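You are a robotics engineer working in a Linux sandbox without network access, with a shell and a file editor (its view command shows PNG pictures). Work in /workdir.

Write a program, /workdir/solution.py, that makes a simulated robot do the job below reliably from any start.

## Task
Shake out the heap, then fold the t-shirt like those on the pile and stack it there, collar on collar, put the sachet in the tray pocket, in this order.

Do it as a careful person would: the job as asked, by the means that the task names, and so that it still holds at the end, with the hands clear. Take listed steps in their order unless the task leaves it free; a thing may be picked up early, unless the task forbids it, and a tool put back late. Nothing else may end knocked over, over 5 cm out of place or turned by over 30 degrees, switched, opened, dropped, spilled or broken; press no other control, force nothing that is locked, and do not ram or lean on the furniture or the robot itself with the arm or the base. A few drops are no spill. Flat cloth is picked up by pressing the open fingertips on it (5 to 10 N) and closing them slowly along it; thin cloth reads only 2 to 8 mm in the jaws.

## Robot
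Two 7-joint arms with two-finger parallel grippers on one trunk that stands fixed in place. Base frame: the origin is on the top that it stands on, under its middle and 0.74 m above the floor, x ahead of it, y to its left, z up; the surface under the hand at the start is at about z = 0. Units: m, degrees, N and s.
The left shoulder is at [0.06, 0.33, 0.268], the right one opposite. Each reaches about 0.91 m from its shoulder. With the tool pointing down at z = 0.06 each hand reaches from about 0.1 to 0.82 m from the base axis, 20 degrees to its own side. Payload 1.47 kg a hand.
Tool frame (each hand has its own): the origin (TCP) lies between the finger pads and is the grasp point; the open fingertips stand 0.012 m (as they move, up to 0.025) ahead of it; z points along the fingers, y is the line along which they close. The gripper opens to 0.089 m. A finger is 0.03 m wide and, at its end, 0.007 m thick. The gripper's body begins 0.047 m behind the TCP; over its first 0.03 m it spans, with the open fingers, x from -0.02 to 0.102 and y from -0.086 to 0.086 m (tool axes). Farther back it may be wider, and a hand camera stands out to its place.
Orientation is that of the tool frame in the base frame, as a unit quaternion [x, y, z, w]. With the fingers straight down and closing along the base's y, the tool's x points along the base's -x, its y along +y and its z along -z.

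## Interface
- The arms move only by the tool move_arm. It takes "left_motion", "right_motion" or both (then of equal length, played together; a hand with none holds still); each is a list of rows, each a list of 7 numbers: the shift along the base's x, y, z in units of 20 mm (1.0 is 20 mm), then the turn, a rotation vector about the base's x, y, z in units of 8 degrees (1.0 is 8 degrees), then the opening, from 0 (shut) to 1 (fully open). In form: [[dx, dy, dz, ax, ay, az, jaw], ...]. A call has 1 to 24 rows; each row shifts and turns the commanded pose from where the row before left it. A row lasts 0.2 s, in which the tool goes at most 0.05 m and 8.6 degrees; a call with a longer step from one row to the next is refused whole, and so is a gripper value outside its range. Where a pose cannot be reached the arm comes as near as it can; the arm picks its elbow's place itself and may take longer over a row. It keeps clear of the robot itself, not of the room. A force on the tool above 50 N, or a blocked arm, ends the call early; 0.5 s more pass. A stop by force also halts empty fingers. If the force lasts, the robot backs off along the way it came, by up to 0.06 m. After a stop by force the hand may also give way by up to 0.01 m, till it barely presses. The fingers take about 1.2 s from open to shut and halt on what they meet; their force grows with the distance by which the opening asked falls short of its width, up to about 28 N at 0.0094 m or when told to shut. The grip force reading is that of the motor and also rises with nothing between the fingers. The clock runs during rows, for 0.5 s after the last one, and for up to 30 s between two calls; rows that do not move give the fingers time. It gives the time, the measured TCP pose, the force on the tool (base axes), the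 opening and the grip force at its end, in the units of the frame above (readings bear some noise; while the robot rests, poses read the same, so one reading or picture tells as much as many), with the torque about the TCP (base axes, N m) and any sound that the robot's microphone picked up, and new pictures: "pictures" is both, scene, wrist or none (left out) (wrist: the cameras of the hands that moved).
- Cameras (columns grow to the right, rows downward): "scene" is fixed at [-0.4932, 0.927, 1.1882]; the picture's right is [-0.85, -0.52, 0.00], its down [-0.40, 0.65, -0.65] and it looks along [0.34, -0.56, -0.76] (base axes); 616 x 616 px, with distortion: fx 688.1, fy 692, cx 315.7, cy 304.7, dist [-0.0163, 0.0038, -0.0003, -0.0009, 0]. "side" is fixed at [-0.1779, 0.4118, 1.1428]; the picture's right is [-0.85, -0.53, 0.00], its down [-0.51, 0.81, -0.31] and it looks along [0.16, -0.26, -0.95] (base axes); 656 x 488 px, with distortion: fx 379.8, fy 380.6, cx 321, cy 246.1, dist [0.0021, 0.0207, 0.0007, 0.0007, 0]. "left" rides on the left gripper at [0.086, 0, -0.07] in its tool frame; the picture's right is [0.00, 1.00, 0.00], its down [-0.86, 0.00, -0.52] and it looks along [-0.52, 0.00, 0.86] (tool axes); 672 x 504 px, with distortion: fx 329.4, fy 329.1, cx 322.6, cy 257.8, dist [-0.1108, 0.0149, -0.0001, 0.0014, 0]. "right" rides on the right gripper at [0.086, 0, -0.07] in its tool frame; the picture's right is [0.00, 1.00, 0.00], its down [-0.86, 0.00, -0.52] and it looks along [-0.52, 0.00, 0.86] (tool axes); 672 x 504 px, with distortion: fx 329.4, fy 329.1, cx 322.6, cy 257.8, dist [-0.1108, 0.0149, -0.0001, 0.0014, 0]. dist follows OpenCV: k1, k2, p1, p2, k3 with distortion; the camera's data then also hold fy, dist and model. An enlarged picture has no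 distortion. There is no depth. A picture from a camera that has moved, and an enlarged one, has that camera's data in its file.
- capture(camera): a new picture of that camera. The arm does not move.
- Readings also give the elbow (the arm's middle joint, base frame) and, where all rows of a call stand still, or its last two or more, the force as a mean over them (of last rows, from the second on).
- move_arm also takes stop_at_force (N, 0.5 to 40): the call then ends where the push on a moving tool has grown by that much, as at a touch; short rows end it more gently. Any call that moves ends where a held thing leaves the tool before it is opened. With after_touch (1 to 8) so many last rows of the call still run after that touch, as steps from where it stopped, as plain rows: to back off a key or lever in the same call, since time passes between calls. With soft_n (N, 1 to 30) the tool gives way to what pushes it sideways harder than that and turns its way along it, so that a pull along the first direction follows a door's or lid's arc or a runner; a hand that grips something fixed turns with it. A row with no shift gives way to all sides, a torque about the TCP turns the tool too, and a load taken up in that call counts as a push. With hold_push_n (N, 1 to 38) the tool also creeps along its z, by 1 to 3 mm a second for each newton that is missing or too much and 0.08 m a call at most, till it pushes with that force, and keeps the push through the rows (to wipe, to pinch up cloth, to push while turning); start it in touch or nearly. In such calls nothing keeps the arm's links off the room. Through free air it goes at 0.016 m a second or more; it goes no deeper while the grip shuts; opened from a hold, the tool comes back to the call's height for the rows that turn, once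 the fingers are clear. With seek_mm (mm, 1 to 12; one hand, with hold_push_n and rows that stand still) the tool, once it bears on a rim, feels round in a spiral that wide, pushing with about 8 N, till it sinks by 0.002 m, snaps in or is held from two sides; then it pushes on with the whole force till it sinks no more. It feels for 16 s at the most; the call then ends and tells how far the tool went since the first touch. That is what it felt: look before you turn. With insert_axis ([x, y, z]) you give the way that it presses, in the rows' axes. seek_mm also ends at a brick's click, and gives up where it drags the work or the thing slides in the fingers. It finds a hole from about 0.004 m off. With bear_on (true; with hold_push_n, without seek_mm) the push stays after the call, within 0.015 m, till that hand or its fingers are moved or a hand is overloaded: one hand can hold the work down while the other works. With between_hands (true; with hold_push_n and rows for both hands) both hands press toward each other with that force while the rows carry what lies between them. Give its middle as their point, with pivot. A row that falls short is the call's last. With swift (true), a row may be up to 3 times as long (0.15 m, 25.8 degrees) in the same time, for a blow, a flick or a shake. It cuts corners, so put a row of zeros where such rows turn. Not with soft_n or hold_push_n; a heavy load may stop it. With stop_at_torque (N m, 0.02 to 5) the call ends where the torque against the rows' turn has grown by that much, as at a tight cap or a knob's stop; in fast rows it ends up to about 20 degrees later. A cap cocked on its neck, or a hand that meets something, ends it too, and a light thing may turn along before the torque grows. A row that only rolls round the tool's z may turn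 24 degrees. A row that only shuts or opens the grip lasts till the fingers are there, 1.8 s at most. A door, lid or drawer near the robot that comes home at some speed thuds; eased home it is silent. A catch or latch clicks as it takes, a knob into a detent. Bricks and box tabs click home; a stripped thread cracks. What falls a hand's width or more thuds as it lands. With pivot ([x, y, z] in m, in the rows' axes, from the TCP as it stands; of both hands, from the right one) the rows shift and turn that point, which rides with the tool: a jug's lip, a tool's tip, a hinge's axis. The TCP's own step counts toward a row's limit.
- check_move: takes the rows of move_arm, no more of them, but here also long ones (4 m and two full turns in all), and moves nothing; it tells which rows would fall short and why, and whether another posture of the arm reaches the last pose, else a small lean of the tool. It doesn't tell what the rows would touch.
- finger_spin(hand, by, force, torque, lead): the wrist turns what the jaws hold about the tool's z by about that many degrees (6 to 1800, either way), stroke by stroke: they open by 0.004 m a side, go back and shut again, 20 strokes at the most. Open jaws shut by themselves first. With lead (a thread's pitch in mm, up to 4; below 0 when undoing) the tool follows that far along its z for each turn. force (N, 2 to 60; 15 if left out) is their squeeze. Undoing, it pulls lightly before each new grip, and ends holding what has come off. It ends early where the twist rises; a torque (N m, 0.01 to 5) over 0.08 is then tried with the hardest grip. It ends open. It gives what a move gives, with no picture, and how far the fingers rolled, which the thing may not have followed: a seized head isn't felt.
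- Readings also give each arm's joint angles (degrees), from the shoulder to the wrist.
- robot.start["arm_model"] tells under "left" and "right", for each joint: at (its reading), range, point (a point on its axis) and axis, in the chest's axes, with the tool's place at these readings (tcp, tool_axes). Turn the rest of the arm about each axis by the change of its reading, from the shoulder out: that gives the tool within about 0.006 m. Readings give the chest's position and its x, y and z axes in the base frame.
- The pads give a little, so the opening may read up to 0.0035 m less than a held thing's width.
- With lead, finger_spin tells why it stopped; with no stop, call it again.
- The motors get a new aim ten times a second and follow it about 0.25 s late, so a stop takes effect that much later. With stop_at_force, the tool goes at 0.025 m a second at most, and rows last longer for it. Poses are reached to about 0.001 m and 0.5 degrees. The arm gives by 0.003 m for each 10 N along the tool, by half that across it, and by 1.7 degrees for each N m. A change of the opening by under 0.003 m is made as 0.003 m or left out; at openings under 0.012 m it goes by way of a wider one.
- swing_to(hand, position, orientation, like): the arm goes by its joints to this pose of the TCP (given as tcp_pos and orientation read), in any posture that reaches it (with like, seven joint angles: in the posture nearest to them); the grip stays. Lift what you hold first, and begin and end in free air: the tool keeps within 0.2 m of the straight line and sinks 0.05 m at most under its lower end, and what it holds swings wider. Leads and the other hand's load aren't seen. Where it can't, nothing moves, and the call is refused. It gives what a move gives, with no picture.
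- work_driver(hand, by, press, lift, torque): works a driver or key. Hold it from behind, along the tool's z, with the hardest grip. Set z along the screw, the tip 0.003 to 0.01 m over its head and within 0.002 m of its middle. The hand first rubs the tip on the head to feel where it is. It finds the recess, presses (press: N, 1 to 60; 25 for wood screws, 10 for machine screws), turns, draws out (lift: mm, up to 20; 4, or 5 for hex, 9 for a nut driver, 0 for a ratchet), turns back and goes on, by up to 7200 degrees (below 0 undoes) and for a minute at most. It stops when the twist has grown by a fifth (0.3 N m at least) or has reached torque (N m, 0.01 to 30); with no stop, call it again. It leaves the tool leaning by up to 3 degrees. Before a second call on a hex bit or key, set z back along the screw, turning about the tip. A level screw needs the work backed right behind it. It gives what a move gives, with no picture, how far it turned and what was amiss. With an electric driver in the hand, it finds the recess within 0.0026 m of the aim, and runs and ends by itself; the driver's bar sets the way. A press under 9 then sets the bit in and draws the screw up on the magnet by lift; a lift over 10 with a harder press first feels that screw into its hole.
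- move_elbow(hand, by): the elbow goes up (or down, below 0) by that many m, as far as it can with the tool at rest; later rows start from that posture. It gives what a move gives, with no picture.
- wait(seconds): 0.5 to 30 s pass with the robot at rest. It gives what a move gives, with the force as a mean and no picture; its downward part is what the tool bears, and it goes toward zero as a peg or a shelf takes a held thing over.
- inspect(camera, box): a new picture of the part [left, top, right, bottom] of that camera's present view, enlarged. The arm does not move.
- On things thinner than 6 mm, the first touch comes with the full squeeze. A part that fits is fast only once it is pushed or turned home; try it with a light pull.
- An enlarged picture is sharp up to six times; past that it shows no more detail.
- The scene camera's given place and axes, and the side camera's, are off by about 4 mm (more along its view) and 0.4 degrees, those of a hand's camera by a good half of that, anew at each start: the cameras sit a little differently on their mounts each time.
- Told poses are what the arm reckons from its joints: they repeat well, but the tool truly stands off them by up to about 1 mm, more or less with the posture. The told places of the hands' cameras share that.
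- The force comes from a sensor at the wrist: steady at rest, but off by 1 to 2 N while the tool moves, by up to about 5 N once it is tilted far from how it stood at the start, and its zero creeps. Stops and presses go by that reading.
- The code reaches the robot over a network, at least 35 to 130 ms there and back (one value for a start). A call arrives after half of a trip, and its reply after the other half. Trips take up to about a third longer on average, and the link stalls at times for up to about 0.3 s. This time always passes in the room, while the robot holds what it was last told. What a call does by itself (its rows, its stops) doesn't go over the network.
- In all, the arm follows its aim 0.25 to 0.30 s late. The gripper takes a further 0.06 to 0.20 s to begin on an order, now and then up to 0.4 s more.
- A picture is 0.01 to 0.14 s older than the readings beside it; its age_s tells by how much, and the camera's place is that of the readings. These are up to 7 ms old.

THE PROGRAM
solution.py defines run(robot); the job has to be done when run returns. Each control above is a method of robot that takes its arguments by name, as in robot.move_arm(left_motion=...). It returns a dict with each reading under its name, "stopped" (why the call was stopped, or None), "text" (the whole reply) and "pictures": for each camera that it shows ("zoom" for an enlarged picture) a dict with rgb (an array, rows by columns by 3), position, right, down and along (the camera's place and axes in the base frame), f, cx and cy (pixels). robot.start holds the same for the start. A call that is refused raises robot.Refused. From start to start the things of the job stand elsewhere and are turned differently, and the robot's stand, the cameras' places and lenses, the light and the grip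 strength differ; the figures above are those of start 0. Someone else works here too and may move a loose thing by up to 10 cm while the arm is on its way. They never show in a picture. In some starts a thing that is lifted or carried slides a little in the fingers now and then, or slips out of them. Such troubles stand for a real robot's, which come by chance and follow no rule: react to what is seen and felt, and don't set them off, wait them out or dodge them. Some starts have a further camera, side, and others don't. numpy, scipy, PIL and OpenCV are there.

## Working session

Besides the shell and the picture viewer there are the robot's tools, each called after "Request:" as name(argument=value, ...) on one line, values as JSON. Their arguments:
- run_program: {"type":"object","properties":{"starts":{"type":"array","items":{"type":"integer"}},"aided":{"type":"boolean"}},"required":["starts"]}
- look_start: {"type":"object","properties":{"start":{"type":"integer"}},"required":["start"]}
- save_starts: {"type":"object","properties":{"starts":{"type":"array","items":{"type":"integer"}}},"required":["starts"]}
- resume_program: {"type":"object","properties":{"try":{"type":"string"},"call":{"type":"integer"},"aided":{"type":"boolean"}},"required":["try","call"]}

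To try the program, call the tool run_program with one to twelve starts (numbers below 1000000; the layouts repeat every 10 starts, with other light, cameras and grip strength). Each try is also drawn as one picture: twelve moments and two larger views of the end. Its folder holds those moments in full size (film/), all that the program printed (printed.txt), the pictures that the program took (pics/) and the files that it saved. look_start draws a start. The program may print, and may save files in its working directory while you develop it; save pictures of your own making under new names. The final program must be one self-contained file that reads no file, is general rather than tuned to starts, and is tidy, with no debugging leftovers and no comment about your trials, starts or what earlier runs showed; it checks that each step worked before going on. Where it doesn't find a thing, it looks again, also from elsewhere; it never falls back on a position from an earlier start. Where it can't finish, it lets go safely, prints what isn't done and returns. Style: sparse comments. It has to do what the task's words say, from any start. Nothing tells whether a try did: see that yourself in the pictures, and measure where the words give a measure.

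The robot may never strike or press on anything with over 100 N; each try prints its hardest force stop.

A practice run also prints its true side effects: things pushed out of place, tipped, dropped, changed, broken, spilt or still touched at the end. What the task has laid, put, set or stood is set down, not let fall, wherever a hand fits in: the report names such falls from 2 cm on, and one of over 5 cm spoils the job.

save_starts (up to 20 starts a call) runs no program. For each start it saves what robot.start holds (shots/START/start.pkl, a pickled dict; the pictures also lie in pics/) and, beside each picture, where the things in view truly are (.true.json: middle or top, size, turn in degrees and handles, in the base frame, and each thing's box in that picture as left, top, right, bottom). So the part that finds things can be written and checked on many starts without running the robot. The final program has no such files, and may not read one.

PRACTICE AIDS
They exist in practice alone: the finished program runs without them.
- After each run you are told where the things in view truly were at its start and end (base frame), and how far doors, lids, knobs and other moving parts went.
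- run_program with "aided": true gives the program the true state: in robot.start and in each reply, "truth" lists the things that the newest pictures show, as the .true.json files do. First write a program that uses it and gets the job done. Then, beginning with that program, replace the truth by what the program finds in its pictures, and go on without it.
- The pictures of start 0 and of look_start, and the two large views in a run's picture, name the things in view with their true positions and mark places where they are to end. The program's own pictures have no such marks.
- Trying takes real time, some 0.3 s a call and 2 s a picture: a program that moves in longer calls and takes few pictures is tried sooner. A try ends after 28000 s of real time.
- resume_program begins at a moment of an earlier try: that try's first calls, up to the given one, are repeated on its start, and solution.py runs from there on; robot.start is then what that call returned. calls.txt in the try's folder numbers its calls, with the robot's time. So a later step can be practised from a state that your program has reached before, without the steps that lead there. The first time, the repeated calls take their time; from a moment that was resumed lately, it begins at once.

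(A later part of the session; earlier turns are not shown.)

View /workdir/view/a.jpg

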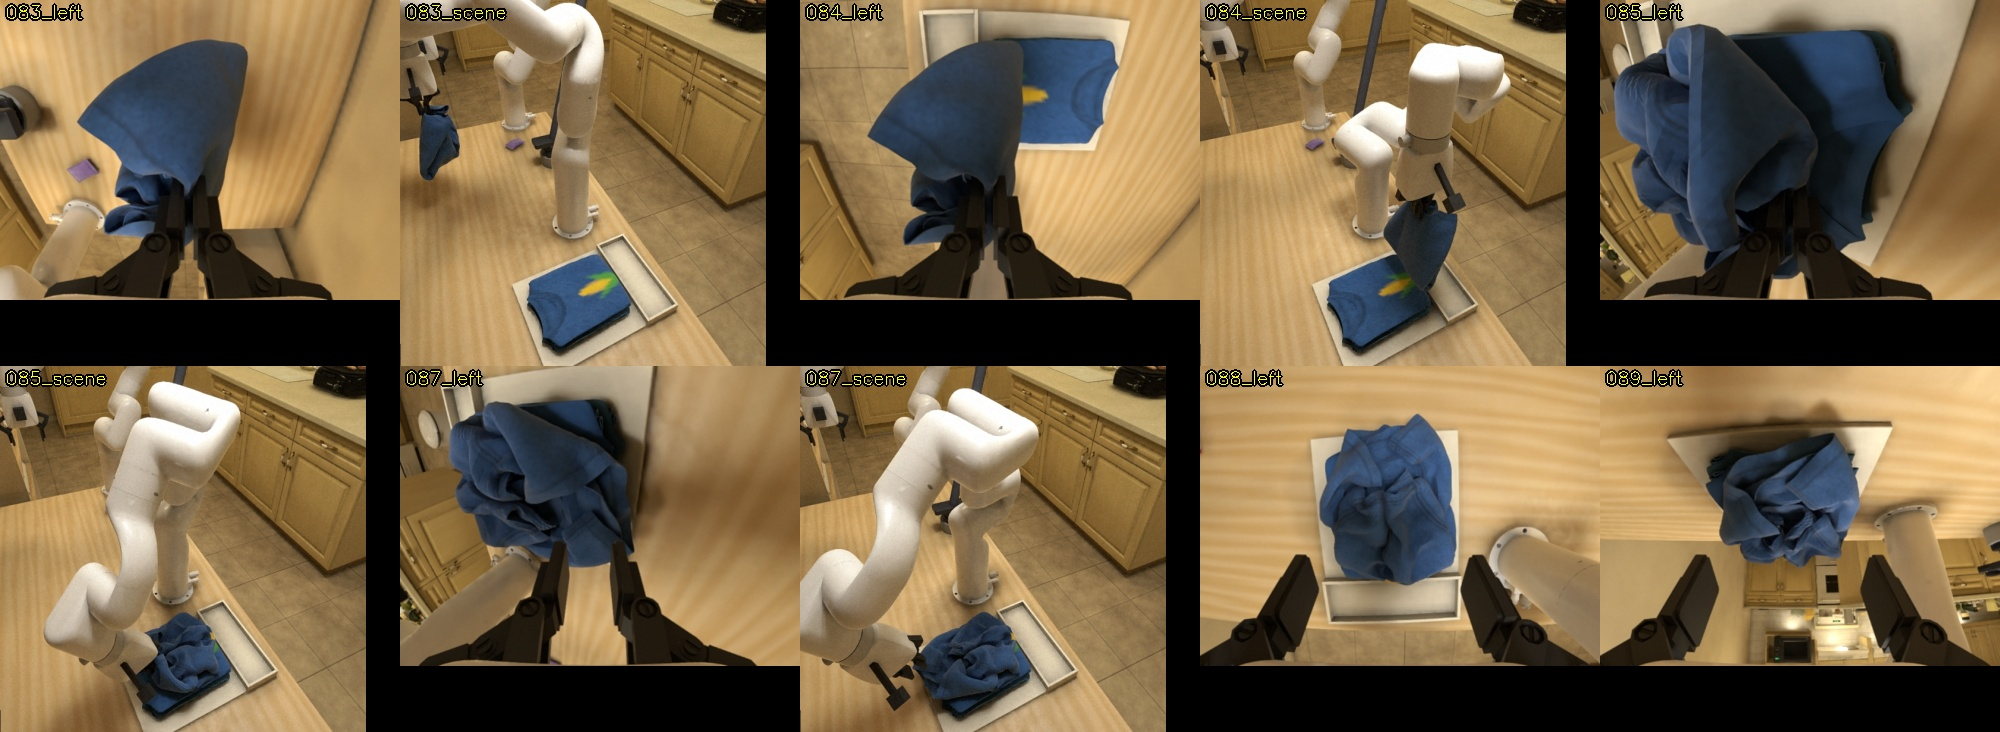

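```bash
cd /workdir; ls; ls runs dev; cat dev/base.py; cat dev/kin.py; cat dev/mk.sh
```

```text
dev
pics
runs
shots
solution.py
start0
view
dev:
base.py
exp.py
geo.py
kin.py
mk.sh
mont.py
or.py
sh.py
t1.py

runs:
002_start4
003_start4
004_start14
004_start4
005_start4
006_start4
007_start4
008_start4
009_start4
010_start4
import time, pickle, json
import numpy as np, cv2
from scipy.spatial.transform import Rotation as Rot

def tool(yaw=0.0, pitch=0.0, roll=0.0):
    """fingers down; yaw about z; pitch>0 tips the fingers toward the yawed +x; roll>0 toward yawed +y"""
    return Rot.from_euler('ZYX', [yaw, -pitch, roll], degrees=True) * Rot.from_quat([0, 1, 0, 0])

def LOG(*a):
    with open('log.txt', 'a') as f: print(*a, file=f)

class Bot:
    def __init__(s, robot):
        s.robot = robot; s.r = robot.start; s.t0 = time.time(); s.n = 0
        s.jaw = {h: (1.0 if s.r[h + '_gripper_width'] > 0.08 else 0.0 if s.r[h + '_gripper_width'] < 0.012 else s.r[h + '_gripper_width'] / 0.089) for h in ('left', 'right')}
    def pos(s, h): return np.array(s.r[h + '_tcp_pos'])
    def rot(s, h): return Rot.from_quat(s.r[h + '_orientation'])
    def call(s, name, **k):
        t = time.time(); r = getattr(s.robot, name)(**k); s.n += 1
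        if 'left_tcp_pos' in r: s.r = r
        msg = f"#{s.n} {name} t={r.get('t')} real={time.time()-t:.1f} stop={str(r.get('stopped'))[:60]}"
        if 'left_tcp_pos' in r:
            for h in ('left', 'right'):
                if h + '_motion' in k or k.get('hand') == h or name == 'wait':
                    msg += f"\n     {h[0]} {r[h+'_tcp_pos']} w={r[h+'_gripper_width']} g={r[h+'_grip_force']} F={r[h+'_ft_force']} q={r[h+'_joint angles']}"
        LOG(msg)
        return r
    def shot(s, cam):
        r = s.call('capture', camera=cam); return r['pictures'][cam]
    def truth(s, r=None):
        for t in (r or s.r).get('truth', []) if isinstance((r or s.r).get('truth', []), list) else (r or s.r)['truth'].get('things', []):
            if 'own_corners' in t: LOG('   TRUTH', t['own_corners'], 'neck', t['neck'], 'open', t['lies_open'], 'top', t['top_z'])
    def go(s, left=None, right=None, speed=0.2, turn=40, hold=0, **k):
        """left/right: waypoint or list of waypoints (pos, rot, jaw); None keeps"""
        W = {h: (w if isinstance(w, list) else [w]) for h, w in (('left', left), ('right', right)) if w is not None}
        cur = {h: (s.pos(h), s.rot(h), s.jaw[h]) for h in W}
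        rows = {h: [] for h in W}
        for i in range(max(len(w) for w in W.values())):
            nxt = {}; n = 1
            for h, w in W.items():
                t = tuple(w[min(i, len(w) - 1)]) + (None, None, None)
                p = cur[h][0] if t[0] is None else np.array(t[0], float)
                R = cur[h][1] if t[1] is None else t[1]
                j = cur[h][2] if t[2] is None else t[2]
                nxt[h] = (p, R, j)
                n = max(n, np.linalg.norm(p - cur[h][0]) / (0.2 * speed), np.degrees((R * cur[h][1].inv()).magnitude()) / (0.2 * turn))
            n = int(np.ceil(n - 1e-6))
            for h in W:
                d = (nxt[h][0] - cur[h][0]) / n / 0.02
                a = (nxt[h][1] * cur[h][1].inv()).as_rotvec(degrees=True) / n / 8
                rows[h] += [[*map(float, d), *map(float, a), float(cur[h][2] + (nxt[h][2] - cur[h][2]) * (m + 1) / n)] for m in range(n)]
            cur = nxt
        for h in W:
            s.jaw[h] = cur[h][2]; rows[h] += [[0] * 6 + [cur[h][2]]] * hold
        N = len(next(iter(rows.values())))
        pics = k.pop('pictures', 'none')
        for a in range(0, N, 24):
            r = s.call('move_arm', **{h + '_motion': rows[h][a:a + 24] for h in W}, pictures=pics if a + 24 >= N else 'none', **k)
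            if r['stopped']: break
        if not r['stopped']:
            for h in W:
                if np.linalg.norm(s.pos(h) - cur[h][0]) > 0.015: LOG(r['text']); raise RuntimeError('short ' + h)
        return r
    def rows(s, left=None, right=None, **k):
        W = {h + '_motion': [list(map(float, x)) for x in w] for h, w in (('left', left), ('right', right)) if w is not None}
        for h, w in W.items(): s.jaw[h[:-7]] = w[-1][6]
        k.setdefault('pictures', 'none')
        return s.call('move_arm', **W, **k)
    def swing(s, h, p, R, swivel=0.0):
        if not hasattr(s, 'C'): s.C = {k: Chain(s.robot.start if 'arm_model' in s.robot.start else pickle.load(open('/workdir/shots/4/start.pkl', 'rb')), k) for k in ('left', 'right')}
        q, e = s.C[h].ik(p, R, swivel=swivel)
        return s.call('swing_to', hand=h, position=[float(x) for x in p], orientation=[float(x) for x in R.as_quat()], like=[float(x) for x in q])
    def aim(s, target, dist, yaw, tilt):
        """tool pose whose camera looks at target from dist, tilted from straight down toward yaw"""
        R = tool(yaw, tilt - 31.2); M = R.as_matrix()
        along = M @ np.array([-0.518, 0, 0.855])
        return np.array(target) - dist * along - M @ np.array([0.086, 0, -0.07]), R
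    def pinch(s, hands, push=6, n=6, pictures='none'):
        R = {}
        for h in hands:
            j = s.jaw[h]
            R[h] = [[0, 0, 0, 0, 0, 0, j]] * 2 + [[0, 0, 0, 0, 0, 0.02 * (-1) ** k, x] for k, x in enumerate(np.linspace(j, 0, n + 1)[1:])] + [[0] * 7]
        s.rows(**R, hold_push_n=push, pictures=pictures)
    def T(s):
        return [t for t in s.r['truth'] if 'own_corners' in t][0]
    def view(s):
        s.go(left=([0.44, 0.16, 0.36], tool(180, -15), 1), right=([0.44, -0.16, 0.36], tool(180, -15), 1), speed=0.24, pictures='wrist'); s.truth()
    def pinch2(s, inward, push=6, n=6, pictures='none', keep=1.0):
        R = {}
        for h, d in inward.items():
            j = s.jaw[h]; step = np.array([*d, 0]) * keep * (j * 0.089 - 0.004) / 2 / n / 0.02
            R[h] = [[0, 0, 0, 0, 0, 0, j]] * 2 + [[*step, 0, 0, 0, x] for x in np.linspace(j, 0, n + 1)[1:]] + [[0] * 7]
        s.rows(**R, hold_push_n=push, pictures=pictures)
    def view0(s):
        s.go(left=([0.36, 0.16, 0.33], tool(0, -10), 1), right=([0.36, -0.16, 0.33], tool(0, -10), 1), speed=0.24, pictures='wrist'); s.truth()
class Chain:
    """Arm kinematics from the robot's own arm model."""
    def __init__(s, start, hand):
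        m = start['arm_model'][hand]; c = np.array(start['chest position'])
        s.q0 = np.array(m['at']); s.lim = np.array(m['range']); s.side = 1 if hand == 'left' else -1
        s.pt = np.array(m['point']) + c; s.ax = np.array(m['axis']); s.ax /= np.linalg.norm(s.ax, axis=1)[:, None]
        s.tcp = np.array(m['tcp']) + c; s.R = Rot.from_matrix(np.array(m['tool_axes']).T).as_matrix()
    def fk(s, q):
        R = np.eye(3); t = np.zeros(3); P = []; A = []
        Ts = Rot.from_rotvec(s.ax * np.radians(np.asarray(q) - s.q0)[:, None]).as_matrix()
        for p, a, T in zip(s.pt, s.ax, Ts):
            P.append(R @ p + t); A.append(R @ a)
            t = t + R @ (p - T @ p); R = R @ T
        return R @ s.tcp + t, R @ s.R, np.array(P), np.array(A)
    def ik(s, p, R, q=None, swivel=0.0, iters=60):
        p = np.asarray(p, float); M = R.as_matrix()
        if q is None:
            w = p - 0.2 * M[:, 2] - s.pt[0]
            seeds = [np.array([-s.side * np.degrees(np.arctan2(w[1], w[0])), -10, 0, 110, 0, 70, j7]) for j7 in (0, -120, 120)]
        else: seeds = [np.array(q, float)]
        best = None
        for q in seeds:
            for i in range(iters):
                x, X, P, A = s.fk(q)
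                e = np.r_[p - x, 0.3 * Rot.from_matrix(M @ X.T).as_rotvec(), 0.01 * np.radians(swivel - q[2])]
                J = np.vstack([np.cross(A, x - P).T, 0.3 * A.T, 0.01 * np.eye(7)[2]])
                d = np.degrees(np.linalg.solve(J.T @ J + 1e-5 * np.eye(7), J.T @ e))
                q = np.clip(q + d * min(1, 20 / (np.abs(d).max() + 1e-9)), s.lim[:, 0] + 2, s.lim[:, 1] - 2)
                if np.abs(d).max() < 0.02: break
            cost = np.linalg.norm(e[:6]) + 2e-6 * np.abs(q[[4, 6]]).sum()
            if best is None or cost < best[0]: best = cost, q, np.linalg.norm(e[:6])
        return best[1], best[2]
#!/bin/bash
cat /workdir/dev/base.py /workdir/dev/kin.py - > /workdir/solution.py
```

```bash
cd /workdir; cat dev/exp.py; cat dev/geo.py dev/or.py dev/sh.py dev/t1.py; cat solution.py | tail -60; cat shots/4/pics/*scene.true.json | head -120
```

```text
def side(b, sg, yc, tip, hem, e=0.0945):
    far, near = ('left', 'right') if sg > 0 else ('right', 'left')
    op = 0.045
    inner = {near: np.array([tip[0], tip[1] - sg * 0.036]), far: np.array([hem[0] - 0.025, hem[1] - sg * 0.032])}
    vm = {near: 0.204, far: 0.157 - 0.032}
    R = tool(0, 0, -sg * 3)
    b.swing(far, [0.56, sg * 0.19, 0.14], R, swivel=30)
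    b.swing(near, [0.31, sg * 0.05, 0.14], R)
    b.go(**{h: [([p[0], p[1] + sg * op / 2, 0.08], R, 0.5), ([p[0], p[1] + sg * op / 2, 0.03],)] for h, p in inner.items()}, speed=0.24, pictures='wrist')
    b.pinch2({h: [0, -sg] for h in inner}, pictures='wrist'); b.truth()
    W = {}; end = {}
    for h in inner:
        p0 = b.pos(h); v0 = sg * (p0[1] - yc); v1 = 2 * e + 0.006 - vm[h] + 0.004
        c, a = (v0 + v1) / 2, (v0 - v1) / 2
        hgt = 0.75 * (vm[h] - e)
        W[h] = [([p0[0], yc + sg * (c + a * np.cos(t)), 0.028 + hgt * np.sin(t) + 0.017 * t / np.pi], tool(0)) for t in np.linspace(0, np.pi, 7)[1:]]
        end[h] = W[h][-1][0]
    b.go(**W, speed=0.15, pictures='both'); b.truth()
    b.go(**{h: (None, None, 0.2) for h in inner})
    b.go(**{h: [([p[0], p[1] - sg * 0.045, 0.04],), ([p[0], p[1] - sg * 0.045, 0.1],)] for h, p in end.items()}, speed=0.08, pictures='wrist')
    b.go(**{far: ([0.52, sg * 0.16, 0.2],), near: ([0.32, -sg * 0.16, 0.2],)}, speed=0.24)
    b.view0()

def run(robot):
    b = Bot(robot)
    b.swing('left', [0.36, 0.18, 0.3], tool(0)); b.swing('right', [0.36, -0.18, 0.3], tool(0))
    side(b, -1, -0.006, (0.312, -0.243), (0.625, -0.163))
    c = np.array(b.T()['own_corners'])[:, :2]
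    side(b, 1, c[0][1] - 0.16, c[3] + [-0.01, 0.022], c[0] - [0, 0.003])
import json, numpy as np, cv2, pickle
def load(path):
    p=json.load(open(path.replace('.png','.json')))
    for k in ('position','right','down','along'): p[k]=np.array(p[k],float)
    p['rgb']=cv2.imread(path)[:,:,::-1].copy()
    return p
def project(p,X):
    X=np.asarray(X,float); d=X-p['position']
    z=d@p['along']; z=np.where(z>1e-4,z,1e-4)
    x=d@p['right']/z; y=d@p['down']/z
    k=p.get('dist')
    if k is not None:
        r2=np.minimum(x*x+y*y,3.0); g=1+k[0]*r2+k[1]*r2**2+k[4]*r2**3
        x,y=x*g+2*k[2]*x*y+k[3]*(r2+2*x*x), y*g+k[2]*(r2+2*y*y)+2*k[3]*x*y
    return np.stack([p['f']*x+p['cx'],p.get('fy',p['f'])*y+p['cy']],-1)
def ray(p,uv):
    uv=np.asarray(uv,float).reshape(-1,1,2)
    K=np.array([[p['f'],0,p['cx']],[0,p.get('fy',p['f']),p['cy']],[0,0,1]])
    n=cv2.undistortPointsIter(uv,K,np.array(p.get('dist',np.zeros(5)),float),None,None,(3,30,1e-9)).reshape(-1,2)
    return n[:,:1]*p['right']+n[:,1:]*p['down']+p['along']
def onplane(p,uv,z=0):
    r=ray(p,uv); return p['position']+r*((z-p['position'][2])/r[:,2:])
def ortho(p,x0=-0.15,x1=0.75,y0=-0.5,y1=0.8,res=0.001,z=0,grid=0.1):
    xs=np.arange(x1,x0,-res); ys=np.arange(y1,y0,-res)
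    X,Y=np.meshgrid(xs,ys,indexing='ij')
    uv=project(p,np.stack([X,Y,np.full_like(X,z)],-1)).astype(np.float32)
    im=cv2.remap(p['rgb'],uv[...,0],uv[...,1],cv2.INTER_CUBIC)[:,:,::-1].copy()
    if grid:
        ov=im.copy()
        for x in np.arange(np.ceil(x0/grid),x1/grid)*grid:
            r=int(round((x1-x)/res)); cv2.line(ov,(0,r),(im.shape[1],r),(255,255,255),1); cv2.putText(im,f'{x:.2f}',(2,r-2),0,0.4,(0,255,255),1);cv2.putText(ov,f'{x:.2f}',(2,r-2),0,0.4,(0,255,255),1)
        for y in np.arange(np.ceil(y0/grid),y1/grid)*grid:
            c=int(round((y1-y)/res)); cv2.line(ov,(c,0),(c,im.shape[0]),(255,255,255),1); cv2.putText(im,f'{y:.2f}',(c+2,12),0,0.4,(0,255,255),1);cv2.putText(ov,f'{y:.2f}',(c+2,12),0,0.4,(0,255,255),1)
        im=cv2.addWeighted(im,0.75,ov,0.25,0)
    return im
import sys,glob,os,re
sys.path.insert(0,'/workdir/dev')
from geo import *; from mont import mont
d=sorted(glob.glob('/workdir/runs/'+sys.argv[1]+'*'))[-1]
pat=sys.argv[2]; box=[float(x) for x in sys.argv[3].split(',')] if len(sys.argv)>3 else [0.12,0.7,-0.32,0.32,0.0008,0.004]
fs=[f for f in sorted(glob.glob(d+'/pics/*.png')) if re.search(pat,os.path.basename(f))]
cv2.imwrite('/workdir/view/a.jpg',mont([ortho(load(f),*box,grid=0.05) for f in fs],min(len(fs),int(sys.argv[4]) if len(sys.argv)>4 else 3),labels=[os.path.basename(f)[:-4] for f in fs]))
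import sys,glob,os
sys.path.insert(0,'/workdir/dev')
from geo import *; from mont import mont
d=sorted(glob.glob('/workdir/runs/'+sys.argv[1]+'*'))[-1]
cols=int(sys.argv[2]); w=int(sys.argv[3]); pat=sys.argv[4] if len(sys.argv)>4 else ''
import re
fs=[f for f in sorted(glob.glob(d+'/pics/*.png')) if not os.path.basename(f).startswith('000') and re.search(pat,os.path.basename(f))]
cv2.imwrite('/workdir/view/a.jpg',mont([cv2.imread(f) for f in fs],cols,w,[os.path.basename(f)[:-4] for f in fs]))
print(d,len(fs))
exec(open('dev/base.py').read()); exec(open('dev/kin.py').read()); exec(open('dev/geo.py').read())
np.set_printoptions(precision=3,suppress=True,linewidth=200)
st=pickle.load(open('shots/4/start.pkl','rb'))
C={h:Chain(st,h) for h in ('left','right')}
        for h in hands:
            j = s.jaw[h]
            R[h] = [[0, 0, 0, 0, 0, 0, j]] * 2 + [[0, 0, 0, 0, 0, 0.02 * (-1) ** k, x] for k, x in enumerate(np.linspace(j, 0, n + 1)[1:])] + [[0] * 7]
        s.rows(**R, hold_push_n=push, pictures=pictures)
    def T(s):
        return [t for t in s.r['truth'] if 'own_corners' in t][0]
    def view(s):
        s.go(left=([0.44, 0.16, 0.36], tool(180, -15), 1), right=([0.44, -0.16, 0.36], tool(180, -15), 1), speed=0.24, pictures='wrist'); s.truth()
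    def pinch2(s, inward, push=6, n=6, pictures='none', keep=1.0):
        R = {}
        for h, d in inward.items():
            j = s.jaw[h]; step = np.array([*d, 0]) * keep * (j * 0.089 - 0.004) / 2 / n / 0.02
            R[h] = [[0, 0, 0, 0, 0, 0, j]] * 2 + [[*step, 0, 0, 0, x] for x in np.linspace(j, 0, n + 1)[1:]] + [[0] * 7]
        s.rows(**R, hold_push_n=push, pictures=pictures)
    def view0(s):
        s.go(left=([0.36, 0.16, 0.33], tool(0, -10), 1), right=([0.36, -0.16, 0.33], tool(0, -10), 1), speed=0.24, pictures='wrist'); s.truth()
class Chain:
    """Arm kinematics from the robot's own arm model."""
    def __init__(s, start, hand):
        m = start['arm_model'][hand]; c = np.array(start['chest position'])
        s.q0 = np.array(m['at']); s.lim = np.array(m['range']); s.side = 1 if hand == 'left' else -1
        s.pt = np.array(m['point']) + c; s.ax = np.array(m['axis']); s.ax /= np.linalg.norm(s.ax, axis=1)[:, None]
        s.tcp = np.array(m['tcp']) + c; s.R = Rot.from_matrix(np.array(m['tool_axes']).T).as_matrix()
    def fk(s, q):
        R = np.eye(3); t = np.zeros(3); P = []; A = []
        Ts = Rot.from_rotvec(s.ax * np.radians(np.asarray(q) - s.q0)[:, None]).as_matrix()
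        for p, a, T in zip(s.pt, s.ax, Ts):
            P.append(R @ p + t); A.append(R @ a)
            t = t + R @ (p - T @ p); R = R @ T
        return R @ s.tcp + t, R @ s.R, np.array(P), np.array(A)
    def ik(s, p, R, q=None, swivel=0.0, iters=60):
        p = np.asarray(p, float); M = R.as_matrix()
        if q is None:
            w = p - 0.2 * M[:, 2] - s.pt[0]
            seeds = [np.array([-s.side * np.degrees(np.arctan2(w[1], w[0])), -10, 0, 110, 0, 70, j7]) for j7 in (0, -120, 120)]
        else: seeds = [np.array(q, float)]
        best = None
        for q in seeds:
            for i in range(iters):
                x, X, P, A = s.fk(q)
                e = np.r_[p - x, 0.3 * Rot.from_matrix(M @ X.T).as_rotvec(), 0.01 * np.radians(swivel - q[2])]
                J = np.vstack([np.cross(A, x - P).T, 0.3 * A.T, 0.01 * np.eye(7)[2]])
                d = np.degrees(np.linalg.solve(J.T @ J + 1e-5 * np.eye(7), J.T @ e))
                q = np.clip(q + d * min(1, 20 / (np.abs(d).max() + 1e-9)), s.lim[:, 0] + 2, s.lim[:, 1] - 2)
                if np.abs(d).max() < 0.02: break
            cost = np.linalg.norm(e[:6]) + 2e-6 * np.abs(q[[4, 6]]).sum()
            if best is None or cost < best[0]: best = cost, q, np.linalg.norm(e[:6])
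        return best[1], best[2]

def run(robot):
    b = Bot(robot); b.jaw['left'] = 0
    c = np.array([0.152, 0.577]); a = np.radians(4); u = np.array([np.cos(a), np.sin(a)])
    P = lambda s, z: [*(c + s * u), z]
    b.go(left=[([0.36, 0.42, 0.32], tool(272)), (P(0.05, 0.32), tool(274)), (P(-0.10, 0.30),)], speed=0.2, pictures='both'); b.truth()
    b.go(left=[(P(-0.09, 0.25),), (P(-0.03, 0.21), tool(274, 0, -10)), (P(0.04, 0.14), tool(274, 0, -20)), (P(0.07, 0.085), tool(274, 0, -30))], speed=0.12, pictures='both'); b.truth()
    b.go(left=(None, None, 0.3))
    b.go(left=[(P(0.14, 0.085),), (P(0.15, 0.15),)], speed=0.08, pictures='both'); b.truth()
    p, R = b.aim([0.14, 0.57, 0.05], 0.3, 180, 10); b.jaw['left'] = 1
    b.go(left=(p, R), pictures='wrist')
    p, R = b.aim([0.15, 0.57, 0.05], 0.3, 180, 65); b.go(left=(p, R), pictures='wrist'); b.truth()
{"time_s": 0.0, "things": [{"name": "blue t-shirt", "centre": [0.336, -0.162, 0.028], "corners": [[0.242, -0.088, 0.013], [0.324, -0.274, 0.011], [0.454, -0.207, 0.007], [0.337, -0.063, 0.038]], "top_z": 0.073, "own_corners": [[0.272, -0.146, 0.002], [0.304, -0.233, 0.002], [0.335, -0.259, 0.001], [0.289, -0.081, 0.001]], "lies_open": 0.2, "neck": [0.436, -0.179, 0.002], "box": [41, 225, 145, 292]}, {"name": "sachet", "centre": [0.11, -0.163, 0.011], "size": [0.048, 0.07, 0.022], "yaw": -64.0, "tilt": 0, "foot_top_z": [0.0, 0.022], "box": [176, 231, 211, 251]}, {"name": "tray pocket", "top": [-0.014, 0.571, 0.008], "size": [0.234, 0.074], "yaw": 93.0}, {"name": "crank wheel", "centre": [0.434, 0.2, 0.775], "size": [0.084, 0.084, 0.046], "yaw": -90.0, "tilt": 0, "foot_top_z": [0.752, 0.798]}, {"name": "lid board", "centre": [0.519, 0.135, 0.746], "size": [0.26, 0.28, 0.012], "yaw": -90.0, "tilt": 0, "foot_top_z": [0.74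, 0.752]}]}
```

View /workdir/start0/pics/000_scene.png

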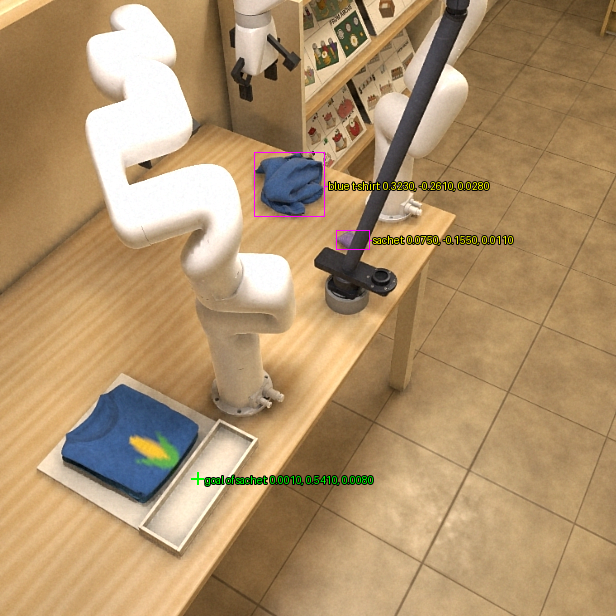

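```bash
cd /workdir; ls runs/009_start4 runs/009_start4/pics runs/010_start4/pics; cat runs/009_start4/calls.txt | tail -20 | cut -c1-200; tail -40 runs/009_start4/log.txt | cut -c1-250
```

```text
runs/009_start4:
calls.txt
film
film.png
log.txt
pics
printed.txt
solution.py

runs/009_start4/pics:
062_left.json
062_left.png
062_right.json
062_right.png
068_left.json
068_left.png
068_right.json
068_right.png
069_left.json
069_left.png
069_right.json
069_right.png
070_left.json
070_left.png
070_right.json
070_right.png
070_scene.json
070_scene.png
072_left.json
072_left.png
072_right.json
072_right.png
073_left.json
073_left.png
073_right.json
073_right.png
073_scene.json
073_scene.png
075_right.json
075_right.png
077_left.json
077_left.png
078_left.json
078_left.png
080_left.json
080_left.png
080_scene.json
080_scene.png
082_right.json
082_right.png

runs/010_start4/pics:
083_left.json
083_left.png
083_scene.json
083_scene.png
084_left.json
084_left.png
084_scene.json
084_scene.png
085_left.json
085_left.png
085_scene.json
085_scene.png
087_left.json
087_left.png
087_scene.json
087_scene.png
088_left.json
088_left.png
089_left.json
089_left.png
39 97.1 s move_arm
40 99.1 s move_arm
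41 100.5 s move_arm
42 102.2 s move_arm
43 108.3 s swing_to
44 114.3 s swing_to
45 116.8 s move_arm
46 119.2 s move_arm
47 123.0 s move_arm
48 124.2 s move_arm
49 126.5 s move_arm
50 127.9 s move_arm
51 129.8 s swing_to
52 129.8 s capture
53 131.7 s swing_to
54 134.0 s move_arm
55 136.8 s move_arm
56 140.0 s move_arm
57 141.7 s swing_to
58 141.8 s capture
     l [0.4498, 0.1597, 0.2505] w=0.0887 g=0.1 F=[-0.1, 0.0, 0.0] q=[21.8, -9.1, 1.7, 123.1, 0.3, 66.1, 113.5]
#2 swing_to t=114.3 real=5.9 stop=None
     r [0.45, -0.1597, 0.2506] w=0.0887 g=0.0 F=[0.0, 0.4, 0.4] q=[18.8, -9.0, 4.5, 122.9, 0.8, 66.3, 113.1]
#3 move_arm t=116.8 real=9.4 stop=None
     l [0.6089, 0.0601, 0.0328] w=0.0547 g=0.1 F=[0.2, 0.2, -0.3] q=[24.5, 40.8, 2.0, 92.1, -1.6, 46.9, 117.1]
     r [0.6087, -0.0721, 0.0326] w=0.0547 g=0.1 F=[0.3, 0.0, -0.4] q=[24.9, 39.7, 0.3, 94.0, -0.5, 45.9, 115.5]
#4 move_arm t=119.2 real=28.2 stop=None
     l [0.5857, 0.0595, 0.0292] w=0.0044 g=23.0 F=[1.6, 0.2, 4.9] q=[25.8, 37.6, 1.7, 98.5, -1.9, 43.7, 118.6]
     r [0.5853, -0.0721, 0.0292] w=0.0051 g=20.2 F=[1.2, 1.0, 4.4] q=[25.8, 36.4, 0.4, 100.7, -0.4, 42.2, 116.2]
   TRUTH [[0.599, 0.043, 0.019], [0.595, -0.051, 0.02], [0.314, 0.019, 0.008], [0.326, -0.028, 0.013]] neck [0.2, -0.015, 0.002] open 0.49 top 0.043
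#5 move_arm t=123.0 real=38.8 stop=None
     l [0.2595, 0.0613, 0.0558] w=0.0041 g=27.7 F=[0.1, -0.2, 0.1] q=[37.8, -5.5, 16.1, 156.2, 2.9, 29.2, 141.4]
     r [0.2595, -0.0727, 0.0559] w=0.0051 g=18.9 F=[-0.4, 0.2, 0.0] q=[38.1, -7.4, 14.9, 158.4, 3.5, 28.5, 139.6]
   TRUTH [[0.272, 0.042, 0.047], [0.269, -0.051, 0.047], [0.312, 0.019, 0.007], [0.322, -0.027, 0.012]] neck [0.2, -0.015, 0.002] open 0.26 top 0.057
#6 move_arm t=124.2 real=9.9 stop=None
     l [0.2596, 0.0613, 0.0555] w=0.0221 g=0.1 F=[-0.1, 0.1, -0.1] q=[37.9, -5.4, 16.1, 156.2, 2.9, 29.2, 141.5]
     r [0.2595, -0.0727, 0.0557] w=0.0221 g=0.1 F=[0.1, 0.4, 0.1] q=[38.1, -7.4, 14.9, 158.5, 3.5, 28.4, 139.6]
#7 move_arm t=126.5 real=18.9 stop=None
     l [0.2068, 0.0596, 0.1202] w=0.0221 g=0.1 F=[0.0, 0.1, -0.2] q=[43.6, -23.3, 18.8, 157.9, 10.3, 44.8, 143.7]
     r [0.207, -0.072, 0.1201] w=0.0221 g=0.0 F=[-0.1, -0.2, 0.0] q=[44.0, -26.1, 17.6, 160.2, 10.5, 44.8, 142.3]
#8 move_arm t=127.9 real=5.8 stop=None
     l [0.3005, 0.1508, 0.2199] w=0.0887 g=0.1 F=[0.0, 0.3, -0.5] q=[34.5, -33.7, 1.8, 148.6, 1.3, 65.2, 125.4]
     r [0.2999, -0.15, 0.2197] w=0.0884 g=0.2 F=[0.1, 0.5, 0.0] q=[35.2, -34.1, 1.3, 149.0, 1.1, 64.7, 125.5]
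   TRUTH [[0.207, 0.035, 0.009], [0.208, -0.05, 0.006], [0.312, 0.019, 0.007], [0.323, -0.027, 0.011]] neck [0.201, -0.014, 0.002] open 0.28 top 0.037
#9 swing_to t=129.8 real=2.0 stop=None
     r [0.3003, -0.1614, 0.1367] w=0.0884 g=0.0 F=[0.1, 0.0, 0.6] q=[16.7, -34.6, -0.1, 169.0, 48.0, 46.1, 72.1]
#10 capture t=None real=1.1 stop=None
#11 swing_to t=131.7 real=2.4 stop=None
     r [0.3507, -0.2801, 0.3007] w=0.0884 g=0.0 F=[0.1, 0.1, -0.4] q=[9.0, -36.5, 0.5, 137.2, 0.3, 79.2, 99.3]
#12 move_arm t=134.0 real=6.0 stop=None
     l [0.2234, -0.0068, 0.0329] w=0.0751 g=0.1 F=[-0.1, 0.1, -0.1] q=[40.0, 6.0, 23.4, 148.7, -5.5, 26.0, 158.3]
#13 move_arm t=136.8 real=26.3 stop=None
     l [0.2597, -0.0079, 0.029] w=0.0065 g=10.1 F=[-2.4, -0.4, 7.4] q=[37.6, 9.3, 20.8, 145.3, -7.5, 26.0, 154.8]
   TRUTH [[0.225, 0.021, 0.006], [0.231, -0.041, 0.005], [0.315, 0.019, 0.007], [0.325, -0.028, 0.011]] neck [0.235, -0.014, 0.002] open 0.26 top 0.038
#14 move_arm t=140.0 real=30.8 stop=None
     l [0.3795, 0.0259, 0.3165] w=0.0048 g=27.2 F=[0.0, 0.2, -1.0] q=[28.3, -7.7, 14.2, 110.5, 1.9, 77.1, 132.0]
   TRUTH [[0.352, 0.04, 0.291], [0.358, 0.013, 0.289], [0.394, 0.051, 0.217], [0.399, 0.004, 0.208]] neck [0.379, 0.019, 0.264] open 0.14 top 0.312
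#15 swing_to t=141.7 real=14.1 stop=None
     r [0.2895, -0.1656, 0.2766] w=0.0884 g=0.0 F=[0.4, -0.2, 1.2] q=[8.3, -75.0, 0.7, 173.1, 47.1, 60.0, 107.1]
#16 capture t=None real=1.9 stop=None
```

```bash
cd /workdir; python3 dev/sh.py 009 3 660 '07[0-9]|08[02]'
```

```text
/workdir/runs/009_start4 14
```

View /workdir/view/a.jpg

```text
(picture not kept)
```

```bash
cd /workdir; ls runs/008_start4/pics | grep png | tr '\n' ' '; tail -5 runs/008_start4/log.txt | cut -c1-250; python3 dev/or.py 008 '06[01]_(left|right)' 0.14,0.68,-0.18,0.18,0.0006,0.01
```

```text
035_left.png 035_right.png 042_left.png 042_right.png 043_left.png 043_right.png 045_left.png 045_right.png 045_scene.png 047_left.png 047_right.png 049_left.png 049_right.png 053_left.png 053_right.png 055_left.png 055_right.png 056_left.png 056_right.png 056_scene.png 058_left.png 058_right.png 060_left.png 060_right.png      r [0.3194, -0.1607, 0.1993] w=0.018 g=0.1 F=[-0.1, 0.2, 0.3] q=[40.4, -30.6, -6.7, 149.8, -3.9, 60.6, -143.3]
#20 move_arm t=102.2 real=3.5 stop=None
     l [0.36, 0.1608, 0.3307] w=0.0887 g=0.2 F=[0.1, -0.1, -0.3] q=[-5.9, -21.1, 26.3, 117.2, 12.1, 91.5, -162.5]
     r [0.3607, -0.1594, 0.3298] w=0.0887 g=0.2 F=[-0.2, 0.5, -0.2] q=[40.8, -18.5, -12.0, 117.2, 1.1, 89.9, -150.5]
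   TRUTH [[0.625, 0.033, 0.017], [0.621, -0.04, 0.012], [0.312, 0.019, 0.008], [0.324, -0.028, 0.013]] neck [0.199, -0.015, 0.002] open 0.52 top 0.043
```

View /workdir/view/a.jpg

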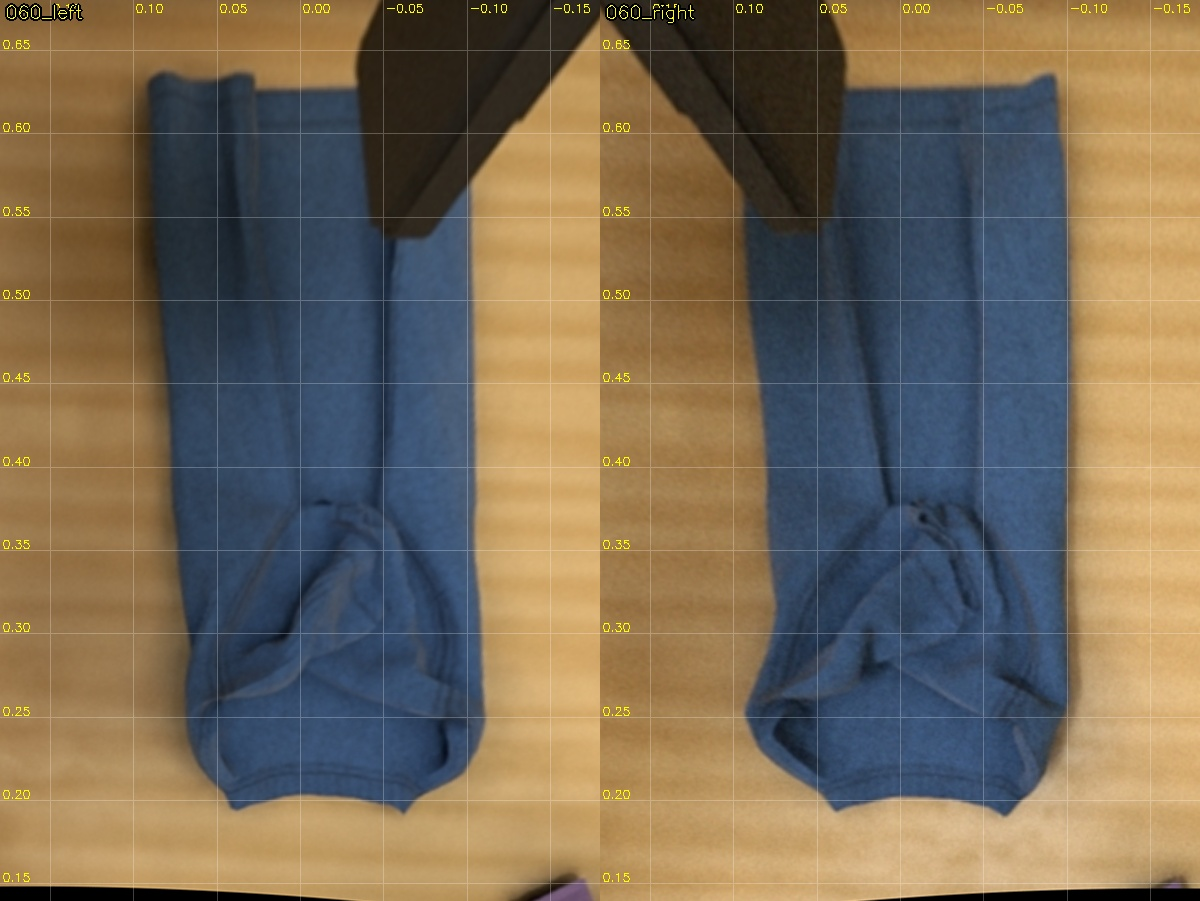

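```bash
cd /workdir; ls runs/002_start4/pics runs/003_start4/pics | grep png | tr '\n' ' '; python3 dev/sh.py 010 2 760 '08[89]_left|08[35]_left'
```

```text
000_left.png 000_right.png 000_scene.png 000_side.png 001_left.png 001_right.png 001_scene.png 003_right.png 004_right.png 006_right.png 006_scene.png 007_left.png 008_side.png 000_left.png 000_right.png 000_scene.png 000_side.png 005_right.png 007_right.png 010_right.png 012_right.png 015_right.png 019_left.png 021_left.png 049_left.png 051_left.png /workdir/runs/010_start4 4
```

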